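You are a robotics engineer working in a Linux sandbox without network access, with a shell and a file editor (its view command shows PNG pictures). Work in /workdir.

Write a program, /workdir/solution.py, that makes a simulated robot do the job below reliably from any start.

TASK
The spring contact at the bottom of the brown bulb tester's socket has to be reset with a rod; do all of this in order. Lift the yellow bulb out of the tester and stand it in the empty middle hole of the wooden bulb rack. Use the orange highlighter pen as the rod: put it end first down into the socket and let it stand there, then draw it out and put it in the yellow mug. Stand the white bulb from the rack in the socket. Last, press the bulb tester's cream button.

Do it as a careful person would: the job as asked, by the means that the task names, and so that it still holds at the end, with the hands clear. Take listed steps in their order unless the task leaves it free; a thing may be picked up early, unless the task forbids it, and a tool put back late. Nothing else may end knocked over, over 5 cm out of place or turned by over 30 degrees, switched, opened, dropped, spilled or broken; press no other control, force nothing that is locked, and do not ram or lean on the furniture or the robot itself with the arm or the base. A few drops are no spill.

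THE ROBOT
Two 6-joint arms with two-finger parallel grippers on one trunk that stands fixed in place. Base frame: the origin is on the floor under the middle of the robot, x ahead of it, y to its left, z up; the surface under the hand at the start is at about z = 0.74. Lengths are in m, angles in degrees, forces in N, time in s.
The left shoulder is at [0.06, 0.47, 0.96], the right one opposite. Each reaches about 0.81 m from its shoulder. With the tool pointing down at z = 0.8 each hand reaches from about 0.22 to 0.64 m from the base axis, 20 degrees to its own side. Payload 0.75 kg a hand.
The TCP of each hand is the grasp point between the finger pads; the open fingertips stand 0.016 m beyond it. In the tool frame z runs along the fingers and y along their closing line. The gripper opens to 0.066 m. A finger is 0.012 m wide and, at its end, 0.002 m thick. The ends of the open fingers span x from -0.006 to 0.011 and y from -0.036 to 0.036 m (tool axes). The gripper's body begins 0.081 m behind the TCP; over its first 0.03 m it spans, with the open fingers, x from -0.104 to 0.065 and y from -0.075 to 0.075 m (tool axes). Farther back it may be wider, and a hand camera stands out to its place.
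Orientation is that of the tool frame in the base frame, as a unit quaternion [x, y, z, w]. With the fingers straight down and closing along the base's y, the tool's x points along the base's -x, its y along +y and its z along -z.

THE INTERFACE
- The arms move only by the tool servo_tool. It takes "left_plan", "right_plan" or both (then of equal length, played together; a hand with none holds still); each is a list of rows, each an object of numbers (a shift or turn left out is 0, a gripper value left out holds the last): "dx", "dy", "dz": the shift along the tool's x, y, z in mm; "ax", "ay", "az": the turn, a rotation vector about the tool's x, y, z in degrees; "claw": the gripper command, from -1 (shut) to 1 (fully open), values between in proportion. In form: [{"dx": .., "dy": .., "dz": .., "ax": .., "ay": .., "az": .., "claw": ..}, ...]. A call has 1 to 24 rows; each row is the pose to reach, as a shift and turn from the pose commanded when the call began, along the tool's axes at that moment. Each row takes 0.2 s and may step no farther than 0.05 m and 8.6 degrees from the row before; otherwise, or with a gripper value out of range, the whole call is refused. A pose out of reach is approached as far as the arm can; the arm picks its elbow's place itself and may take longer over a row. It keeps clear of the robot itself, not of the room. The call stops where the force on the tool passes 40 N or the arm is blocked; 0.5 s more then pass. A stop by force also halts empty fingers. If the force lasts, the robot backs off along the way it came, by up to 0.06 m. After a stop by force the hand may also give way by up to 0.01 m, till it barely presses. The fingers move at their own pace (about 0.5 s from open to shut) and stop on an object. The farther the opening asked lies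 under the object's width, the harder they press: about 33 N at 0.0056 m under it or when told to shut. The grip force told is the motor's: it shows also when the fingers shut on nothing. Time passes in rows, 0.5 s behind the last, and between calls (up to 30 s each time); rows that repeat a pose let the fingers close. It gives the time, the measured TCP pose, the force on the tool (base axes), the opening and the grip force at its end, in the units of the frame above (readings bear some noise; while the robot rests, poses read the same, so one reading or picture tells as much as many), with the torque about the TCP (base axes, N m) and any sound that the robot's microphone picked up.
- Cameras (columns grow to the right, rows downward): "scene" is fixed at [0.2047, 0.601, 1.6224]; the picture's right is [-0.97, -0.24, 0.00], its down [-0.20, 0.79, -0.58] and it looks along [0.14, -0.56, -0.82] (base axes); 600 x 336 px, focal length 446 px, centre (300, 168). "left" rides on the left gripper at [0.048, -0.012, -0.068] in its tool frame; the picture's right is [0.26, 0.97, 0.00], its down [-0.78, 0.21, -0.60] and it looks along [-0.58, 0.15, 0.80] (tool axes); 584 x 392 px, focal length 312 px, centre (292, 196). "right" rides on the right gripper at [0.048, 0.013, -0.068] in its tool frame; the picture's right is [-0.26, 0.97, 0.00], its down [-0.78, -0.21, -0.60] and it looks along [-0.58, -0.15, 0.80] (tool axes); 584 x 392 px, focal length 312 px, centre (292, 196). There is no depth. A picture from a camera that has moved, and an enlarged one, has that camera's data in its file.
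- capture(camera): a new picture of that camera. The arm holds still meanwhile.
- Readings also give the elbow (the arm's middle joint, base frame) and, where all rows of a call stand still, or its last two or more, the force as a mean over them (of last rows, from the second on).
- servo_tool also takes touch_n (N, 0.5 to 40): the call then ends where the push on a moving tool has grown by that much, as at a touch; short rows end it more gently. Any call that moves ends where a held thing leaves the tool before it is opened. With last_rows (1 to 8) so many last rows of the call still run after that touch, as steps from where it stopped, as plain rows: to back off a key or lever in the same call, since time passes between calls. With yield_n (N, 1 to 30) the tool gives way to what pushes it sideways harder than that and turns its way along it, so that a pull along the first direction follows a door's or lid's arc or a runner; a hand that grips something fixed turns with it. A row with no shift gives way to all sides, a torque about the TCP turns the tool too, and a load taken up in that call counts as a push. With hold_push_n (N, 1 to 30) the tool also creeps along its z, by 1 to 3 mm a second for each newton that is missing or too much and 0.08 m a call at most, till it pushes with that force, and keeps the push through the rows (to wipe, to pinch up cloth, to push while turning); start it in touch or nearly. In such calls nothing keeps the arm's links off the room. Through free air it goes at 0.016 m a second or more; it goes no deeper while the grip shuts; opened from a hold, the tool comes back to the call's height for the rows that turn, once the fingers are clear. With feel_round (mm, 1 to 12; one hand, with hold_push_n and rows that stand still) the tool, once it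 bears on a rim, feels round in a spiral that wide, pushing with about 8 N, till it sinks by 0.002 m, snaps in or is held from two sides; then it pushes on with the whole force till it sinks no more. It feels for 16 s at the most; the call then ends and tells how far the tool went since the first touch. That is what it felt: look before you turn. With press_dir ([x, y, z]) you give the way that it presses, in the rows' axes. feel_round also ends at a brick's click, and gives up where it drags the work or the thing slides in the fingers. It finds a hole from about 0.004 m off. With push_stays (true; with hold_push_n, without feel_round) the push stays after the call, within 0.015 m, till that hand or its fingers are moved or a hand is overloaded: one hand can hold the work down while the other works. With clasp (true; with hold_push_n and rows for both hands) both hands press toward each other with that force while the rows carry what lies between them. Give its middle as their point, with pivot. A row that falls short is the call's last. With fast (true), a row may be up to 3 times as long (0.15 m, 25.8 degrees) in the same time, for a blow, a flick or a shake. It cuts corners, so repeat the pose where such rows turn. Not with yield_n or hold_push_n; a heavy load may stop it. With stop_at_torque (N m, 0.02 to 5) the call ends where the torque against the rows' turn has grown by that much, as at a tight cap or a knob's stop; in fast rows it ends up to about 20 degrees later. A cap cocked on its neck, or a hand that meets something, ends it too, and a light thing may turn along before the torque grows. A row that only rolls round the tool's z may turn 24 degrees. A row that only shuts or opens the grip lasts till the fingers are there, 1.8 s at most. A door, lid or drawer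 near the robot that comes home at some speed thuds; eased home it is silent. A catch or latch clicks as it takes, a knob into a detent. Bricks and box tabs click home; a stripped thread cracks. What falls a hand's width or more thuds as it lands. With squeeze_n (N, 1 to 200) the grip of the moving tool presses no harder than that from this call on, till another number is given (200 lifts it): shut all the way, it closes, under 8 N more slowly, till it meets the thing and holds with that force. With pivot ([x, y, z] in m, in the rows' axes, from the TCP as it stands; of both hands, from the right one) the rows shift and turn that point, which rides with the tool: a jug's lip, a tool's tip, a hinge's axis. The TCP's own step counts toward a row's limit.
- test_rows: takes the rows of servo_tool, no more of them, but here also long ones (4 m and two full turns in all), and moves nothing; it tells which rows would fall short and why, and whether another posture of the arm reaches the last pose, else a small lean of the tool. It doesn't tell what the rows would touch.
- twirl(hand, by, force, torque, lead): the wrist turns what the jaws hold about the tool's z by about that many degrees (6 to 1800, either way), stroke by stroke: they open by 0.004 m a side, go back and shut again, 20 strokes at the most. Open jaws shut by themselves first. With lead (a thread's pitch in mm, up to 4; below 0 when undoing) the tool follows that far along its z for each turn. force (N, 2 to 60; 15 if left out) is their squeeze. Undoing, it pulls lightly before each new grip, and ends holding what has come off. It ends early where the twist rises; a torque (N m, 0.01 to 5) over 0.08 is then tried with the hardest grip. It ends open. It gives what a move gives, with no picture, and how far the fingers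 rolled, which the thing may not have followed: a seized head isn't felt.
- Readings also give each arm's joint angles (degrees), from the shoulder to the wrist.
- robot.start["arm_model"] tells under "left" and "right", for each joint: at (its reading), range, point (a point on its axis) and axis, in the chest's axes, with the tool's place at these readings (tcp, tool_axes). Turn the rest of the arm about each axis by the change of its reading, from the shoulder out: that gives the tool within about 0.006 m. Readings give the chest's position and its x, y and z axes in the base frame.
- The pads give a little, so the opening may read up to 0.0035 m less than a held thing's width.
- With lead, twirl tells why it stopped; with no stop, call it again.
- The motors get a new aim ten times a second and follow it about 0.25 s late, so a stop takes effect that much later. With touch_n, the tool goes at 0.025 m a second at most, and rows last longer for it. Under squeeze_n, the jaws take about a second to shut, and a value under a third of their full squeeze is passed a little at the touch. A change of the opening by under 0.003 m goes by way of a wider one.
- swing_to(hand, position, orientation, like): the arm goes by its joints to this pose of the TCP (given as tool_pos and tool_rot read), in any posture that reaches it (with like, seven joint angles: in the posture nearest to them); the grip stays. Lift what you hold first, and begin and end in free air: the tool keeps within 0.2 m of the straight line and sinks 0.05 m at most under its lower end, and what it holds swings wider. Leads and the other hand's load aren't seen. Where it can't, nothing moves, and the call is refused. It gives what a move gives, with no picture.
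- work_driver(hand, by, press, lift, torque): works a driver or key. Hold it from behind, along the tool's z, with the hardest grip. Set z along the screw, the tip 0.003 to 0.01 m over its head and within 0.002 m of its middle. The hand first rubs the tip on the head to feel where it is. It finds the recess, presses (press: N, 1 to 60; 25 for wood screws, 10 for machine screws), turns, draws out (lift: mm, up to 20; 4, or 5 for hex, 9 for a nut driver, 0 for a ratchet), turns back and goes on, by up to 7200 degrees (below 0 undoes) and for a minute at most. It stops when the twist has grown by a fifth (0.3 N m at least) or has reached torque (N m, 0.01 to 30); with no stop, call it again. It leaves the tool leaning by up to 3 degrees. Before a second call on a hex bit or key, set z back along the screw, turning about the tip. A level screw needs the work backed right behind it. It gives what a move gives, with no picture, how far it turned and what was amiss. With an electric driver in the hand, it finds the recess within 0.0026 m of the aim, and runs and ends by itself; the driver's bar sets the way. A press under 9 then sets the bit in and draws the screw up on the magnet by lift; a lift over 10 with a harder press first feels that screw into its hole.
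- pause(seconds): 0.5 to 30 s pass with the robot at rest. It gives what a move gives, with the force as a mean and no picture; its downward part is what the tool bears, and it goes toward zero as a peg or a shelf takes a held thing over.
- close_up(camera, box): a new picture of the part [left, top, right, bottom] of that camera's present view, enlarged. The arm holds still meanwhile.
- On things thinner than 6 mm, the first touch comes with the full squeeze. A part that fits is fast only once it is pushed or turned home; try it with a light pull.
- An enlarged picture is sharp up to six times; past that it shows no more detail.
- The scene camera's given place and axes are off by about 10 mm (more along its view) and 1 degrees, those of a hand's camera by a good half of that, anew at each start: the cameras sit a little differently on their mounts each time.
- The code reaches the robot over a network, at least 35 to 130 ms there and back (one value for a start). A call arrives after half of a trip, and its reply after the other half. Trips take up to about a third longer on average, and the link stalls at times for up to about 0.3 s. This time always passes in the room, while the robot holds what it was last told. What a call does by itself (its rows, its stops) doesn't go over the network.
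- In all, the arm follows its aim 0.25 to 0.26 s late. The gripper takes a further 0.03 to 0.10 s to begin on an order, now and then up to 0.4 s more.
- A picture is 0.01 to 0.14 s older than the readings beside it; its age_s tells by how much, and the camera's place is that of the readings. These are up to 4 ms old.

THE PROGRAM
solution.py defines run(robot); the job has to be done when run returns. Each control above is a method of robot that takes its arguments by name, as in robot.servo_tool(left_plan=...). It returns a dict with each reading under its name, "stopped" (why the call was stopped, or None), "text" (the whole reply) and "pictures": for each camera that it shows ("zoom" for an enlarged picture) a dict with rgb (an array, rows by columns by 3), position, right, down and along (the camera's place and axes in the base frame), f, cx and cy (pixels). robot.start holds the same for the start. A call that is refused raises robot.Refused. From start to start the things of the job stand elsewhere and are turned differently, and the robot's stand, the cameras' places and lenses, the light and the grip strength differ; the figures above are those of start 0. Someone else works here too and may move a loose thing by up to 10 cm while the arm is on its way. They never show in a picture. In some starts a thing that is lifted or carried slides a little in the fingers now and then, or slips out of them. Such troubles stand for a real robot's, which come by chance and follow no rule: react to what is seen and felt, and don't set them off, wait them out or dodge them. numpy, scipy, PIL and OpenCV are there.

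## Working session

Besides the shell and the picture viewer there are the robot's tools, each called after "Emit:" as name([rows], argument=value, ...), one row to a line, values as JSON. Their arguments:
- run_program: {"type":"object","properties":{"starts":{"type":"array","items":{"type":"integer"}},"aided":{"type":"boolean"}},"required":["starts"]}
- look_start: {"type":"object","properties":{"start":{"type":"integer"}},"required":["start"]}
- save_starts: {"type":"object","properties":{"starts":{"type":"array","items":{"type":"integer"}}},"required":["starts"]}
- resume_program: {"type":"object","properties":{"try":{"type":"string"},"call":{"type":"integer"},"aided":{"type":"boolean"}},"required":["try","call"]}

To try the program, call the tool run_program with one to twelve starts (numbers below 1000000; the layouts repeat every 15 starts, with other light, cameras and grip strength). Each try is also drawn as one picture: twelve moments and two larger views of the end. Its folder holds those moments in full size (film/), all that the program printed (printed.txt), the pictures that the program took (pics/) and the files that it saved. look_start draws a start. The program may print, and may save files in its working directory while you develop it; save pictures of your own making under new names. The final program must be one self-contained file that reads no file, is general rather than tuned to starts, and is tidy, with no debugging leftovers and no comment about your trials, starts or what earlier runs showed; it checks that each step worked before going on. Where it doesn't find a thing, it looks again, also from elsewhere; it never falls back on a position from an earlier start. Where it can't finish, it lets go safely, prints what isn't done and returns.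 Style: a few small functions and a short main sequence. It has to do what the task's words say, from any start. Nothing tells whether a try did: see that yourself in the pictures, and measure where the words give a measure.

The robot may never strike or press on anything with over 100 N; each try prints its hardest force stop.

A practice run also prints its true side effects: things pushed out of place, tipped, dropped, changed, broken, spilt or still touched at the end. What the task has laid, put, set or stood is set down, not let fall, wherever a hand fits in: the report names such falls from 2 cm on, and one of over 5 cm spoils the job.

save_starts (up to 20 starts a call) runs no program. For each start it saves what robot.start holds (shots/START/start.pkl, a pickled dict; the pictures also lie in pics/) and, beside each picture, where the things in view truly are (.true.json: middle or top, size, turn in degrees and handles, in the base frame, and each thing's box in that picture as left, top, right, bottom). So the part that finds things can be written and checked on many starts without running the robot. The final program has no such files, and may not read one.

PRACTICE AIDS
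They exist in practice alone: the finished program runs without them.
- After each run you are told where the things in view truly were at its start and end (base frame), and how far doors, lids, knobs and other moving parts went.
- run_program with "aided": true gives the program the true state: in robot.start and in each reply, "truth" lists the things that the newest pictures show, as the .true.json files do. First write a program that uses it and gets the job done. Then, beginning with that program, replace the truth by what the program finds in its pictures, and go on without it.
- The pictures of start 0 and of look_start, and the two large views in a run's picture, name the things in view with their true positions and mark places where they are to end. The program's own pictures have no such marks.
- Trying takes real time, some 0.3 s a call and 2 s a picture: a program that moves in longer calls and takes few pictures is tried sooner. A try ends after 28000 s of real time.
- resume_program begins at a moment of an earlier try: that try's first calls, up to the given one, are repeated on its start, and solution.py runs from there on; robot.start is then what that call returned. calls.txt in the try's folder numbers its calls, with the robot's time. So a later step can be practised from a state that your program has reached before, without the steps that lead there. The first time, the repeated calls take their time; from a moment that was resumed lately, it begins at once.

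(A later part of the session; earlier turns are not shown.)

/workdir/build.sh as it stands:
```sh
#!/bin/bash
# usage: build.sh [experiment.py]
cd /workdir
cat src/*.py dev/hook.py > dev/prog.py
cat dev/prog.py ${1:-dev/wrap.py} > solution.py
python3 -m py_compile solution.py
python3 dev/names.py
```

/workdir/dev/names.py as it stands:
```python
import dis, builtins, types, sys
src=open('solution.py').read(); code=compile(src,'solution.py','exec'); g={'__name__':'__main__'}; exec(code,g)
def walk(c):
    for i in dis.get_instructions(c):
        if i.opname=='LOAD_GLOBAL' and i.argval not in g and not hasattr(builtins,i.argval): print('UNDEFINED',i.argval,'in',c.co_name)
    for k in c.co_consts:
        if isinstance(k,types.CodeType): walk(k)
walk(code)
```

```bash
cd /workdir; cat src/c_shape.py src/d_things.py src/e_poses.py src/f_plan.py; cat dev/hook.py dev/wrap.py
```

```text
# ---------------------------------------------------------------- round things

@dataclass(frozen=True)
class Shape:
    """A turned solid, in mm: its side as (height, radius), its rims as (height, radius, arc).

    A rim's arc faces the eye; with a radius below zero it lies on the far side.
    """

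    side: list
    rims: list
    spacing: float = 1.0
    lowest: float = -1.0    # in metres; what is lower is hidden
    upright: int = 1        # -1 turns it end for end

    def marks(self, out, up):
        """Half of the outline for an eye so far out and up, as close pairs of (height, radius, angle)."""
        (height, radius), (rise, widen) = np.transpose(self.side[1:]), np.diff(self.side, axis=0).T
        horizon = np.arccos(np.clip((radius + widen / rise * (up - height)) / (out + 1e-9), -1, 1))
        corners = np.c_[np.repeat(self.side, 2, axis=0)[1:-1], np.repeat(horizon, 2)]
        lines = [(a, b - a) for a, b in zip(corners, corners[1:]) if 0 < a[2] + b[2] < 2 * np.pi]
        lines += [((h, r, 0), (0, 0, np.radians(arc) / 2)) for h, r, arc in self.rims]
        for start, change in np.array(lines):
            count = round(norm(change * [1, 1, start[1]]) / self.spacing)
            yield start + change * (np.arange(count)[:, None, None] + [[0.5], [0.51]]) / count

    def outline(self, origin, axis, eye):
        """Points and tangents of the edges that an eye sees of it."""
        beside = unit(np.cross(axis, eye - origin))
        frame = np.array([np.cross(beside, axis), beside, axis * self.upright])
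        out, _, up = 1000 * frame @ (eye - origin)
        height, radius, around = np.vstack(list(self.marks(out, up))).T
        half = np.array([radius * np.cos(around), radius * np.sin(around), height]).T / 1000
        half = half[half[:, 0, 2] * self.upright > self.lowest]
        points = origin + np.vstack([half, half * [1, -1, 1]]) @ frame
        return points[:, 0], unit(points[:, 1] - points[:, 0])


def spread(reach, step):
    return np.arange(-round(reach / step), round(reach / step) + 1) * step


def search(view, shape, origin, axis, reach, lean):
    """Shift a shape, and lean it across the view, to where its outline fits best."""
    sight, distance = unit(origin - view.eye), norm(origin - view.eye)
    span, found = int(reach * view.f / distance) + 1, []
    for depth in spread(reach, 100 * distance ** 2 / view.f):
        for leaning in spread(lean, 3):
            pose = origin + depth * sight, turn(sight * np.radians(leaning)) @ axis
            pixels, across = view.trace(*shape.outline(*pose, view.eye))
            _, score, _, shift = cv2.minMaxLoc(view.votes(pixels[::2], across[::2], span))
            found.append((score - 0.001 * abs(leaning), np.array(shift) - span, *pose))
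    _, shift, origin, axis = max(found, key=itemgetter(0))
    return view.meet(view.project(origin) + shift, origin @ sight, sight), axis


def refine(views, shape, origin, axis, lean):
    """Fit a shape to the edges near its outline. Gives its origin, its axis and how well it fits."""
    sideways = np.linalg.svd(axis[None])[2][1:] * np.radians(lean)

    def moved(x, points):
        return (points - origin) @ turn(x[3:] @ sideways).T + origin + 0.005 * x[:3]

    x = np.zeros(5)
    for reach in (6, 4, 3, 2.5):
        now = moved(x, origin), turn(x[3:] @ sideways) @ axis
        parts, in_view = [], 0
        for view in views:
            points, tangents = shape.outline(*now, view.eye)
            pixels, across = view.trace(points, tangents)
            in_view += np.all((pixels > 0) & (pixels < view.size), axis=1).sum()
            offset, clear = view.nearest_edges(pixels, across, reach)
            unmoved = (points - now[0]) @ turn(x[3:] @ sideways) + origin
            parts.append((view, unmoved, across, (pixels * across).sum(1) + offset, clear))

        def residuals(y):
            return np.concatenate([(v.project(moved(y, p)) * n).sum(1) - goal for v, p, n, goal, _ in parts])

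        clear = np.concatenate([part[-1] for part in parts])
        x = robust_fit(residuals, x, [reach / 2], 1.5 / (clear + 1e-3))
    fit = clear @ np.exp(-(residuals(x) / 1.5) ** 2) / max(in_view, 0.6 * len(clear))
    return moved(x, origin), turn(x[3:] @ sideways) @ axis, float(fit)


def locate(views, shape, origin, axis=UP, reach=0.015, lean=0.0):
    """Find a shape within so many metres and degrees of a pose: in each view, then in all."""
    found = [search(view, shape, origin, axis, reach, lean) for view in views]
    weights = [np.eye(3) - 0.99 * np.outer(*[unit(origin - view.eye)] * 2) for view in views]
    origin, axis = sum(np.array(pose) @ weight for pose, weight in zip(found, weights)) @ np.linalg.inv(sum(weights))
    return refine(views, shape, origin, unit(axis), lean / 3)


# ---------------------------------------------------------------- the things

BULB = Shape([(-74, 12.7), (-52, 12.6), (-36.4, 14.9), (-14.5, 26.6), (0, 29.8), (15, 25.8), (26, 15), (30, 0)],
             [(h, 12.7, 120) for h in (-50.8, -53.3, -58.2, -63.2, -68.2, -75)])
PEN = Shape([(-61, 6.3), (-57.5, 8.45), (-19.3, 8.45), (-16.6, 8), (61, 8)],
            [(-61, 6.3, 360), (-19.3, 8.3, 160), (-16.6, 8, 160), (52.6, 8, 160), (61, 8, 360)])
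SOCKET = Shape([(-26.8, 20.85), (-2, 20.85), (0, 17.6)],
               [(0, 17.6, 360), (-2, 20.85, 180), (-26.8, 20.85, 170), (-2.1, -14.6, 170)])
CUP = Shape([(-18, 18.8), (0, 18.8)], [(0, 18.8, 360), (0, 14.1, 360), (-18, 18.8, 170)])
MUG = Shape([(-70, 39), (0, 39)], [(0, 39, 360)], spacing=1.5)
BUTTON = Shape([(-4.4, 12), (0, 12)], [(0, 12, 360), (-4.4, 12, 170)], spacing=0.5)


@dataclass
class Patch:
    """A patch of colour that gives a thing away: its ranges of hue, saturation, value and size."""

    colour: tuple
    level: float
    length: tuple
    width: tuple
    reach: float            # how far from its middle the thing may be

    BENCH = np.mgrid[0.12:0.85:0.002, -0.45:0.55:0.002, 0:1].squeeze().T

    def covers(self, view, points):
        return sample(cv2.inRange(view.colours, *np.transpose(self.colour)), view.project(points)) > 127

    def places(self, view):
        """The middle and the long direction of each such patch in a picture."""
        plan = self.covers(view, self.BENCH + self.level * UP).astype(np.uint8)
        plan = cv2.morphologyEx(cv2.morphologyEx(plan, cv2.MORPH_OPEN, None), cv2.MORPH_CLOSE, np.ones((7, 7)))
        for border in cv2.findContours(plan, cv2.RETR_EXTERNAL, cv2.CHAIN_APPROX_SIMPLE)[0]:
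            points = self.BENCH[border[:, 0, 1], border[:, 0, 0], :2]
            middle, (a, b), azimuth = cv2.minAreaRect(points.astype(np.float32))
            if self.length[0] < max(a, b) < self.length[1] and self.width[0] < min(a, b) < self.width[1]:
                yield np.r_[middle, 0], heading(azimuth + 90 * (a < b))


AMBER = Patch(((36, 46), (0.6, 1), (0.3, 1.1)), TABLE + 0.125, (0.05, 0.2), (0.04, 0.09), 0.03)
BLUE = Patch(((210, 245), (0.35, 1), (0.1, 0.7)), TABLE + 0.08, (0.05, 0.2), (0.04, 0.09), 0.03)
ORANGE = Patch(((14, 27), (0.52, 1), (0.55, 2)), TABLE + 0.008, (0.09, 0.15), (0.007, 0.03), 0.02)
YELLOW = Patch(((43, 58), (0.45, 1), (0.35, 2)), TABLE + 0.07, (0.06, 0.18), (0.025, 0.13), 0.06)
BROWN = Patch(((15, 28), (0.3, 0.56), (0.3, 0.85)), TABLE + 0.05, (0.1, 0.22), (0.09, 0.2), 0.08)
WOOD = Patch(((29, 40), (0.28, 0.62), (0.4, 1.3)), TABLE + 0.01, (0.19, 0.26), (0.04, 0.11), 0.025)


@dataclass(eq=False)
class Thing:
    """Something round, and where it was last seen. A hole's origin is the middle of its rim."""

    name: str
    shape: Shape
    patch: Patch
    height: float           # of the origin over the bench, where it is sought
    depth: float            # from the origin down to its foot or floor
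    radius: float
    hold: float = 0.0       # from the origin up to where it is gripped
    away: tuple = (0.025, 0, -0.08)  # from where the hand comes to it, in tool axes
    sides: tuple = ()       # from where to watch a hole: degrees off the right arm's direction, dip, distance
    opposite: object = None  # the thing at the other end of the same patch
    home: object = None     # the hole that it stands in where it is sought
    hole: object = None     # the hole that it stands in
    origin: object = None
    axis: object = field(default_factory=UP.copy)

    def foot(self):
        return self.origin - self.depth * self.axis

    def lies(self):
        return bool(self.axis[2] < 0.5)

    def stands_in(self, hole, within):
        offset = self.foot() - hole.foot()
        return norm(flat(offset)) < hole.radius and offset[2] < within

    def hangs_over(self, hole):
        offset = self.foot() - hole.origin
        return norm(flat(offset)) < 0.03 and offset[2] > 0

    def seated(self, hole):
        """A copy of it that the hand has stood in a hole."""
        return replace(self, origin=hole.foot() + self.depth * UP, axis=UP, away=(0, 0, 0))

    def ends(self):
        """Copies of it for each end that could be taken as its top."""
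        return [replace(self)] + [replace(self, shape=replace(self.shape, upright=-self.shape.upright), axis=-self.axis)] * self.lies()

    def opening(self):
        return min(OPEN, 2 * self.radius + 0.024)

    def handle(self, axes):
        """Where the TCP goes to grip it: well past its middle, but with the fingertips over the bench."""
        reach = max(-axes[2] @ (x, y * self.opening(), TIP) for x in (-0.004, 0.009) for y in (-0.5, 0.5))
        past = (self.radius - reach) / max(0.5, -axes[2, 2]) if self.lies() else self.radius / 3 - 0.002
        return self.origin + self.hold * self.axis + axes @ [-0.003, 0, past]

    def spot(self, views, reach, lean=0.0, hole=None):
        """Look for it near where it is believed to be; a hole may hide its lower part."""
        shape = replace(self.shape, lowest=hole.origin[2] - self.origin[2] if hole else -1)
        origin, axis, fit = locate(views, shape, self.origin, self.axis, reach, lean)
        seen = fit > (0.19 if len(views) > 1 else 0.3)
        if seen:
            self.origin, self.axis = origin, axis
        return seen

    def find(self, arm, view):
        """Look for it anywhere in a view: by its patch first, then closely by its shape."""
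        found, level, lying = [], TABLE + self.height, self.height < self.depth
        if self.opposite and not self.opposite.find(arm, view):
            return False
        shape = replace(self.shape, lowest=self.home.depth - self.depth) if self.home else self.shape
        for middle, along in self.patch.places(view):
            if self.opposite:
                middle += flat(middle - self.opposite.origin)
            near = arm.look(middle + level * UP, 0.2)
            for axis in (along, -along) if lying else [UP]:
                origin, axis, fit = locate([near], shape, middle + level * UP, axis, self.patch.reach, 6 * lying)
                if fit > 0.33 and abs(origin[2] - level) < 0.02:
                    found.append((fit, near.meet(near.project(origin), level), axis))
        if found:
            _, self.origin, self.axis = max(found, key=itemgetter(0))
            self.hole = self.home
            if self.hole:
                self.hole.origin = self.foot() + self.hole.depth * UP
        return bool(found)


# ---------------------------------------------------------------- choosing hand poses

# TCP position, then the tool's azimuth, lean and roll.
SURVEY = {
    "right": [(0.28, -0.05, 1.05, 30, 5, 0), (0.35, -0.05, 1.05, 30, 30, 50), (0.35, -0.08, 1.05, 30, 30, -50),
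              (0.38, 0.05, 1.0, 25, 40, 0), (0.55, -0.17, 1.0, 80, 40, 0), (0.36, -0.24, 0.98, 65, 30, 0),
              (0.27, -0.05, 0.98, 10, 30, 0), (0.3, -0.28, 1.08, 50, 5, 0), (0.27, -0.2, 1.0, 85, -10, 0)],
    "left": [(0.45, 0.25, 1.1, -80, 5, 0), (0.4, 0.2, 1.08, -30, 30, 60), (0.4, 0.17, 1.08, -30, 30, -60),
             (0.55, 0.22, 1.0, -30, 30, 0), (0.4, 0.12, 0.98, -45, 25, 0), (0.3, 0.1, 0.98, -20, 10, 0),
             (0.3, 0.1, 1.1, 0, 0, 0), (0.25, 0.28, 1.1, -60, 0, 0)]}
LOOKOUTS = [(0.38, -0.08, 1.06, 42, 0), (0.33, -0.2, 1.1, 100, -5), (0.3, -0.05, 1.06, 100, 0),
            (0.25, -0.12, 1.08, 45, -12), (0.47, -0.2, 1.08, 80, 0), (0.33, -0.32, 1.08, 100, 0),
            (0.38, -0.05, 1.05, 22, 10)]
PARK = {"left": (0.33, 0.36, 1.07, -20, 10), "right": (0.33, -0.38, 1.07, 20, 10)}
REST = (0.3, 0.02, 1.0, -20, 0)
HIGH = 1.0

# Points on the open hand, from its cross-sections in mm; these boxes are wider than it by up to SPARE.
SPARE = 0.008
HAND = np.array([(x, y * side, z) for z, back, front, inner, outer in [
    (-15, -13, 19, 30, 44), (-30, -18, 25, 30, 49), (-45, -22, 36, 30, 54), (-62, -22, 30, 30, 56),
    (-70, 36, 60, 0, 24), (-81, -104, 65, 0, 75), (-110, -104, 65, 0, 75), (-160, -40, 40, 0, 40),
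    (-220, -40, 40, 0, 40)]
    for x in np.linspace(back, front, 9) for y in np.linspace(inner, outer, 4) for side in (-1, 1)]) / 1000


def pose_of(row):
    return np.array(row[:3]), tool(*row[3:])


def clearance(points, bulbs, mug):
    """How near points come to the bench, the robot's beam, the bulbs' globes or the mug with its handle."""
    x, y, z = (points - mug.origin).T
    return min(np.min(points[:, 2] - np.where(points[:, 0] < 0.17, 0.84, TABLE)),
               np.min(np.maximum(z, np.hypot(x, y) - mug.radius + np.clip(z, -0.03, 0))),
               *[np.linalg.norm(points - bulb.origin, axis=1).min() - bulb.radius for bulb in bulbs])


def awkwardness(arm, thing, axes, others):
    """Grows as the hand at a thing nears the arm's limits or other things, or grips aslant."""
    place = thing.handle(axes)
    joints = [arm.inverse(place + shift, axes) for shift in (0, 0.05 * UP, axes @ thing.away)]
    room = min(map(arm.room, joints))
    gap = room > 0 and SPARE + min(clearance(place + (HAND + shift) @ axes.T, *others) for shift in (0, thing.away))
    if gap <= 0:
        return np.inf
    slant = axes[2, 1] ** 2 * (40 if thing.lies() else 16)
    return 10 / room + (0.025 / gap) ** 2 + slant + 0.2 * joints[0][3] ** 2 + 0.7 / joints[0][2] ** 2


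def best_axes(arm, thing, upright, others):
    """The awkwardness and the tool axes of the handiest way to grip a thing as these axes grip it upright."""
    axes = swing(UP, thing.axis) @ upright
    choices = [turn(spin * thing.axis) @ axes for spin in np.radians(range(0, 360, 6))]
    return min(((awkwardness(arm, thing, a, others), a) for a in choices), key=itemgetter(0))


def watch_pose(arm, target, side, dip, distance):
    """A pose from which the hand's camera sees a target, as nearly from that side as the arm reaches."""
    poses = []
    for give in np.arange(0, 1, 0.05):
        azimuth, slope = bearing(target - arm.shoulder) + side * (1 - give / 2), dip + give * (22 - dip)
        axes = tool(azimuth + 10, 62 - slope)
        poses.append((target - (distance + 0.3 * give) * heading(azimuth, slope) - axes @ arm.mount[0], axes))
    return max(poses, key=lambda pose: min(8, arm.room(arm.inverse(*pose))))


# development-only helpers, prepended to the program by build.sh
import pickle as _pk, os as _os, time as _time
np.set_printoptions(precision=4, suppress=True, linewidth=200)
_LOG = [None, None]
def note(*a):
    if _LOG[0] is None: _LOG[0] = open('log.txt', 'w') if _os.path.exists('.link') else __import__('sys').stdout
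    print(f'[{_LOG[1].n}]' if _LOG[1] else '', *[round(float(x), 4) if isinstance(x, (float, np.floating)) else x for x in a], file=_LOG[0], flush=True)
def mm(v): return (np.asarray(v) * 1000).round(1)
class Spy:
    def __init__(s, r): s.r = r; s.start = r.start; s.Refused = r.Refused; s.n = 0; s.T = {}; s.upd(r.start); _LOG[1] = s
    def upd(s, x):
        for t in x.get('truth', []):
            o = s.T.get(t['name']); s.T[t['name']] = t
            if o and t['name'] in ('highlighter', 'mug', 'bulb rack', 'bulb tester', 'battery tray') and norm(np.subtract(o['centre'], t['centre'])) > .004 and abs(o['centre'][2] - t['centre'][2]) < .003 and t['foot_top_z'][0] < .745: note('MOVED', t['name'], o['centre'], t['centre'], o['yaw'], t['yaw'])
        w = x.get('left_grip_width')
        if w is not None:
            if abs(w - s.__dict__.get('w', w)) > .002: note('  width', w)
            s.w = w
    def __getattr__(s, k):
        def f(**kw):
            if s.__dict__.get('bench'): save_state(s.bench, s.n)
            t0 = _time.time(); x = getattr(s.r, k)(**kw); s.n += 1; s.upd(x)
            with open('wall.txt', 'a') as w: print(s.n, k, round(t0 % 1e5, 2), round(_time.time() - t0, 2), x.get('t'), file=w)
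            if x.get('stopped'): note('STOPPED', x['stopped'])
            for l in x['text'].split('\n'):
                if k in ('servo_tool', 'pause', 'swing_to') and not l.startswith(('t:', 'left_', 'right_', 'chest', 'left joints', 'right joints', 'stop')): note('TEXT', l)
            return x
        return f
def keep(name, obj):
    def strip(o):
        if isinstance(o, View): return dict(rgb=o.rgb, f=o.f, cx=o.centre[0] + .5, cy=o.centre[1] + .5, eye=o.eye, axes=o.axes)
        if isinstance(o, (list, tuple)): return [strip(k) for k in o]
        if isinstance(o, dict): return {k: strip(v) for k, v in o.items()}
        return o
    _os.makedirs('kept', exist_ok=True)
    _pk.dump(strip(obj), open(f'kept/{_LOG[1].n:03d}_{name}.pkl', 'wb'))
def restore(o):
    if isinstance(o, str) and o.endswith('.pkl'): o = _pk.load(open(o, 'rb'))
    if isinstance(o, dict): return View(o, o['eye'], o['axes']) if 'eye' in o else {k: restore(v) for k, v in o.items()}
    return [restore(k) for k in o] if isinstance(o, list) else o
def draw(view, *things, scale=1):
    im = cv2.resize(view.rgb, None, fx=scale, fy=scale, interpolation=cv2.INTER_CUBIC)
    for shape, foot, axis in things:
        for u, v in (view.project(shape.outline(foot, axis, view.eye)[0]) + .5) * scale:
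            if 0 <= u < im.shape[1] and 0 <= v < im.shape[0]: im[int(v), int(u)] = (0, 255, 0)
    return im
def show(name, view, *things):
    if _LOG[1] is None: return
    _os.makedirs('shown', exist_ok=True)
    cv2.imwrite(f'shown/{_LOG[1].n:03d}_{name}.png', draw(view, *things)[..., ::-1])
TN = {'yellow bulb': 'yellow light bulb', 'white bulb': 'white light bulb', 'blue bulb': 'blue light bulb', 'highlighter': 'highlighter', 'socket': 'bulb tester socket', "rack's middle hole": 'bulb rack middle cup', 'mug': 'mug', 'button': 'bulb tester test button'}
def true_pose(name, T=None):
    t = (T or _LOG[1].T).get(TN.get(name))
    if t is None: return None
    if 'bulb' in name: return np.array(t['centre']) + .024 * UP, UP
    if name == 'highlighter': return np.array(t['centre']), heading(t['yaw'])
    if name == 'socket': return np.array(t['top']) + .024 * UP, UP
    if name == 'mug': return np.array(t['centre']) - .019 * heading(t['yaw']) + .048 * UP, UP
    if name == 'button': return np.array(t['handles'][0]), UP
    return np.array(t['top']) + .016 * UP, UP
def true_offset(thing, hole):
    t = _LOG[1].T.get(TN[thing.name]); h = true_pose(hole.name)
    return t and h and (mm(t['centre'] - h[0] - UP * (.054 if 'bulb' in thing.name else .061)).tolist(), t.get('tilt'))
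def spotted(thing, views, origin, axis, fit, reach, lean):
    if _LOG[1] is None: return
    note('  spot', thing.name, len(views), mm(origin - thing.origin), round(angle(axis, thing.axis), 1), round(fit, 2))
    tag = thing.name.split()[0].replace("'s", "")
    _LOG.append(0)
    keep(f'{len(_LOG):03d}_spot_' + tag, dict(views=views, name=thing.name, shape=thing.shape.upright, cut=thing.hole and thing.hole.depth - thing.depth, prior=(thing.origin, thing.axis), got=(origin, axis, fit), reach=reach, lean=lean, T=dict(_LOG[1].T)))
    for k, v in enumerate(views[:2]): show(f'{tag}{k}', v, (thing.shape, origin, axis))
_send = Arm.send
def _logged_send(self, poses, **o):
    claw = o.get('claw')
    b = self.inverse(*self.aim), self.inverse(*self.reading()), self.readings['t']
    r = _send(self, poses, **o)
    if self.side == 'left':
        with open('motion.pkl', 'ab') as f: _pk.dump((_LOG[1].n, b, [self.inverse(*p) for p in poses], self.inverse(*self.reading()), self.readings['t'], self.read('wrist_force'), claw), f)
    return r
Arm.send = _logged_send
def load_calibration(b):
    s = _os.getcwd().split('start')[1]
    for a, c in zip((b.left, b.right), _pk.load(open(f'/workdir/dev/calib/{s}.pkl', 'rb'))): a.zero, a.mount = c
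    return int(s)
def save_state(b, n):
    _os.makedirs('state', exist_ok=True)
    arms = [{k: getattr(a, k) for k in ('zero', 'mount', 'aim', 'sag', 'friction', 'load_origin', 'load_axis')} for a in (b.left, b.right)]
    names = {id(t): k for k, t in vars(b).items()}
    things = {k: (t.origin, t.axis, names.get(id(t.hole)) if t.hole else None, t.shape.upright) for k, t in vars(b).items() if isinstance(t, Thing)}
    _pk.dump((arms, things, names.get(id(b.left.load))), open(f'state/{n}.pkl', 'wb'))
def resumed(robot, run, n):
    now = robot.start
    robot = Spy(robot); robot.start = _pk.load(open(f"/workdir/shots/{run.split('start')[1]}/start.pkl", 'rb')) if not _os.path.exists(f'/workdir/runs/{run}/start.pkl') else _pk.load(open(f'/workdir/runs/{run}/start.pkl', 'rb'))
    robot.n = n; b = Bench(robot); b.left.readings.update(now)
    if _os.path.exists(f'/workdir/runs/{run}/state/{n}.pkl'):
        arms, things, load = _pk.load(open(f'/workdir/runs/{run}/state/{n}.pkl', 'rb'))
        for a, d in zip((b.left, b.right), arms): vars(a).update(d)
        for k, (o, a, h, up) in things.items():
            t = getattr(b, k); t.origin, t.axis, t.hole = o, a, h and getattr(b, h); t.shape = replace(t.shape, upright=up)
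        b.left.load = load and getattr(b, load)
    else: load_calibration(b)
    return robot, b
def found_one(thing, view, near, guess, origin, axis, fit):
    if _LOG[1] is None: print('found', thing.name, guess, mm(origin - guess), round(fit, 2)); return
    o = near.meet(near.project(origin), guess[2]); t = true_pose(thing.name)
    note('  find', thing.name, o, 'from guess', mm(o - guess), 'dz', mm(origin - o)[2], round(fit, 2), t and mm(o - t[0]))
    tag = thing.name.split()[0].replace("'s", ""); _LOG.append(0)
    keep(f'{len(_LOG):03d}_find_' + tag, dict(views=[view, near], name=thing.name, guess=guess, got=(origin, axis, fit)))
    show(f'find_{tag}_{len(_LOG)}', near, (thing.shape, origin, axis))
_look = Arm.look
def _kept_look(self, at=None, span=0.16):
    v = _look(self, at, span)
    if at is None and self.side == 'right' and _LOG[1] and _LOG[1].n > 52: _LOG[1].n < 60 and keep('whole', [v, dict(_LOG[1].T)])
    return v
Arm.look = _kept_look
def followed(arm, path, way):
    if _LOG[1] and arm.side == 'left':
        with open('follow.pkl', 'ab') as f: _pk.dump((_LOG[1].n, np.array(path), way, arm.joints(), arm.sag.copy(), arm.friction.copy()), f)

import sys as _sys
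def _after(owner, name, f):
    g = owner[name] if isinstance(owner, dict) else getattr(owner, name)
    def w(*a, **k):
        r = g(*a, **k); f(r, _sys._getframe(1), *a, **k); return r
    owner.__setitem__(name, w) if isinstance(owner, dict) else setattr(owner, name, w)
def _located(r, fr, views, shape, origin, axis=UP, reach=.015, lean=0):
    L = fr.f_locals
    if fr.f_code.co_name == 'spot': spotted(L['self'], views, *r, reach, lean)
    if fr.f_code.co_name == 'find': found_one(L['self'], L['view'], views[0], origin, *r)
def _fitted(r, fr, res, *a):
    if fr.f_code.co_name == 'calibrate':
        e = res(r); note('calibration', fr.f_locals['pairs'].shape[1], (np.abs(e) < 1).sum(), np.abs(e[-8:] * 3).max(), np.mean(np.abs(e) < 1))
def _took(r, fr, b, arm, t, axes):
    if fr.f_code.co_name == 'bring_in_reach': note('RELAY', arm.side, fr.f_locals['cost'], t.hold, axes[2], r)
_after(globals(), 'locate', _located); _after(globals(), 'robust_fit', _fitted); _after(Bench, 'take', _took)
_after(Bench, '__init__', lambda r, fr, b, robot: setattr(robot, 'bench', b))
_after(Bench, 'watch', lambda r, fr, b, t, h: note('watch', mm(t.foot() - h.origin), angle(t.axis, UP), r, true_offset(t, h), mm(b.left.read('grip_width'))))
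_after(Bench, 'rests_in', lambda r, fr, b, t, h: note('RESTS', t.name, h.name, bool(t.hole), r))
_after(Bench, 'choose_grip', lambda r, fr, b, t, h: note('GRIP', t.name, r[0], angle(-r[1][:, 2], t.axis), r[1][2, 1], np.degrees(b.left.inverse(t.handle(r[1]), r[1])).round()))
_after(Bench, 'choose_place', lambda r, fr, b, a, t: note('LAY', 0., r[0], r[1][2]))
_after(Hand, 'grasp', lambda r, fr, a, t, axes: note('take', mm((t.origin + t.hold * t.axis - a.pose()[0]) @ axes), mm(a.read('grip_width')), a.read('grasp_force')))
_after(Hand, 'carry', lambda r, fr, a, foot, *_, **k: note('  carry', mm(a.load.foot() - foot)))
_after(Hand, 'push', lambda r, fr, a, p, axes, d: note('press', d, r))
main = run
def run(robot):
    _pk.dump(dict(robot.start), open('start.pkl', 'wb'))
    try: main(Spy(robot))
    except Exception as e:
        note(__import__('traceback').format_exc()); print('CRASH', repr(e))
```

```bash
cd /workdir; ./build.sh
```

```text
(no output)
```

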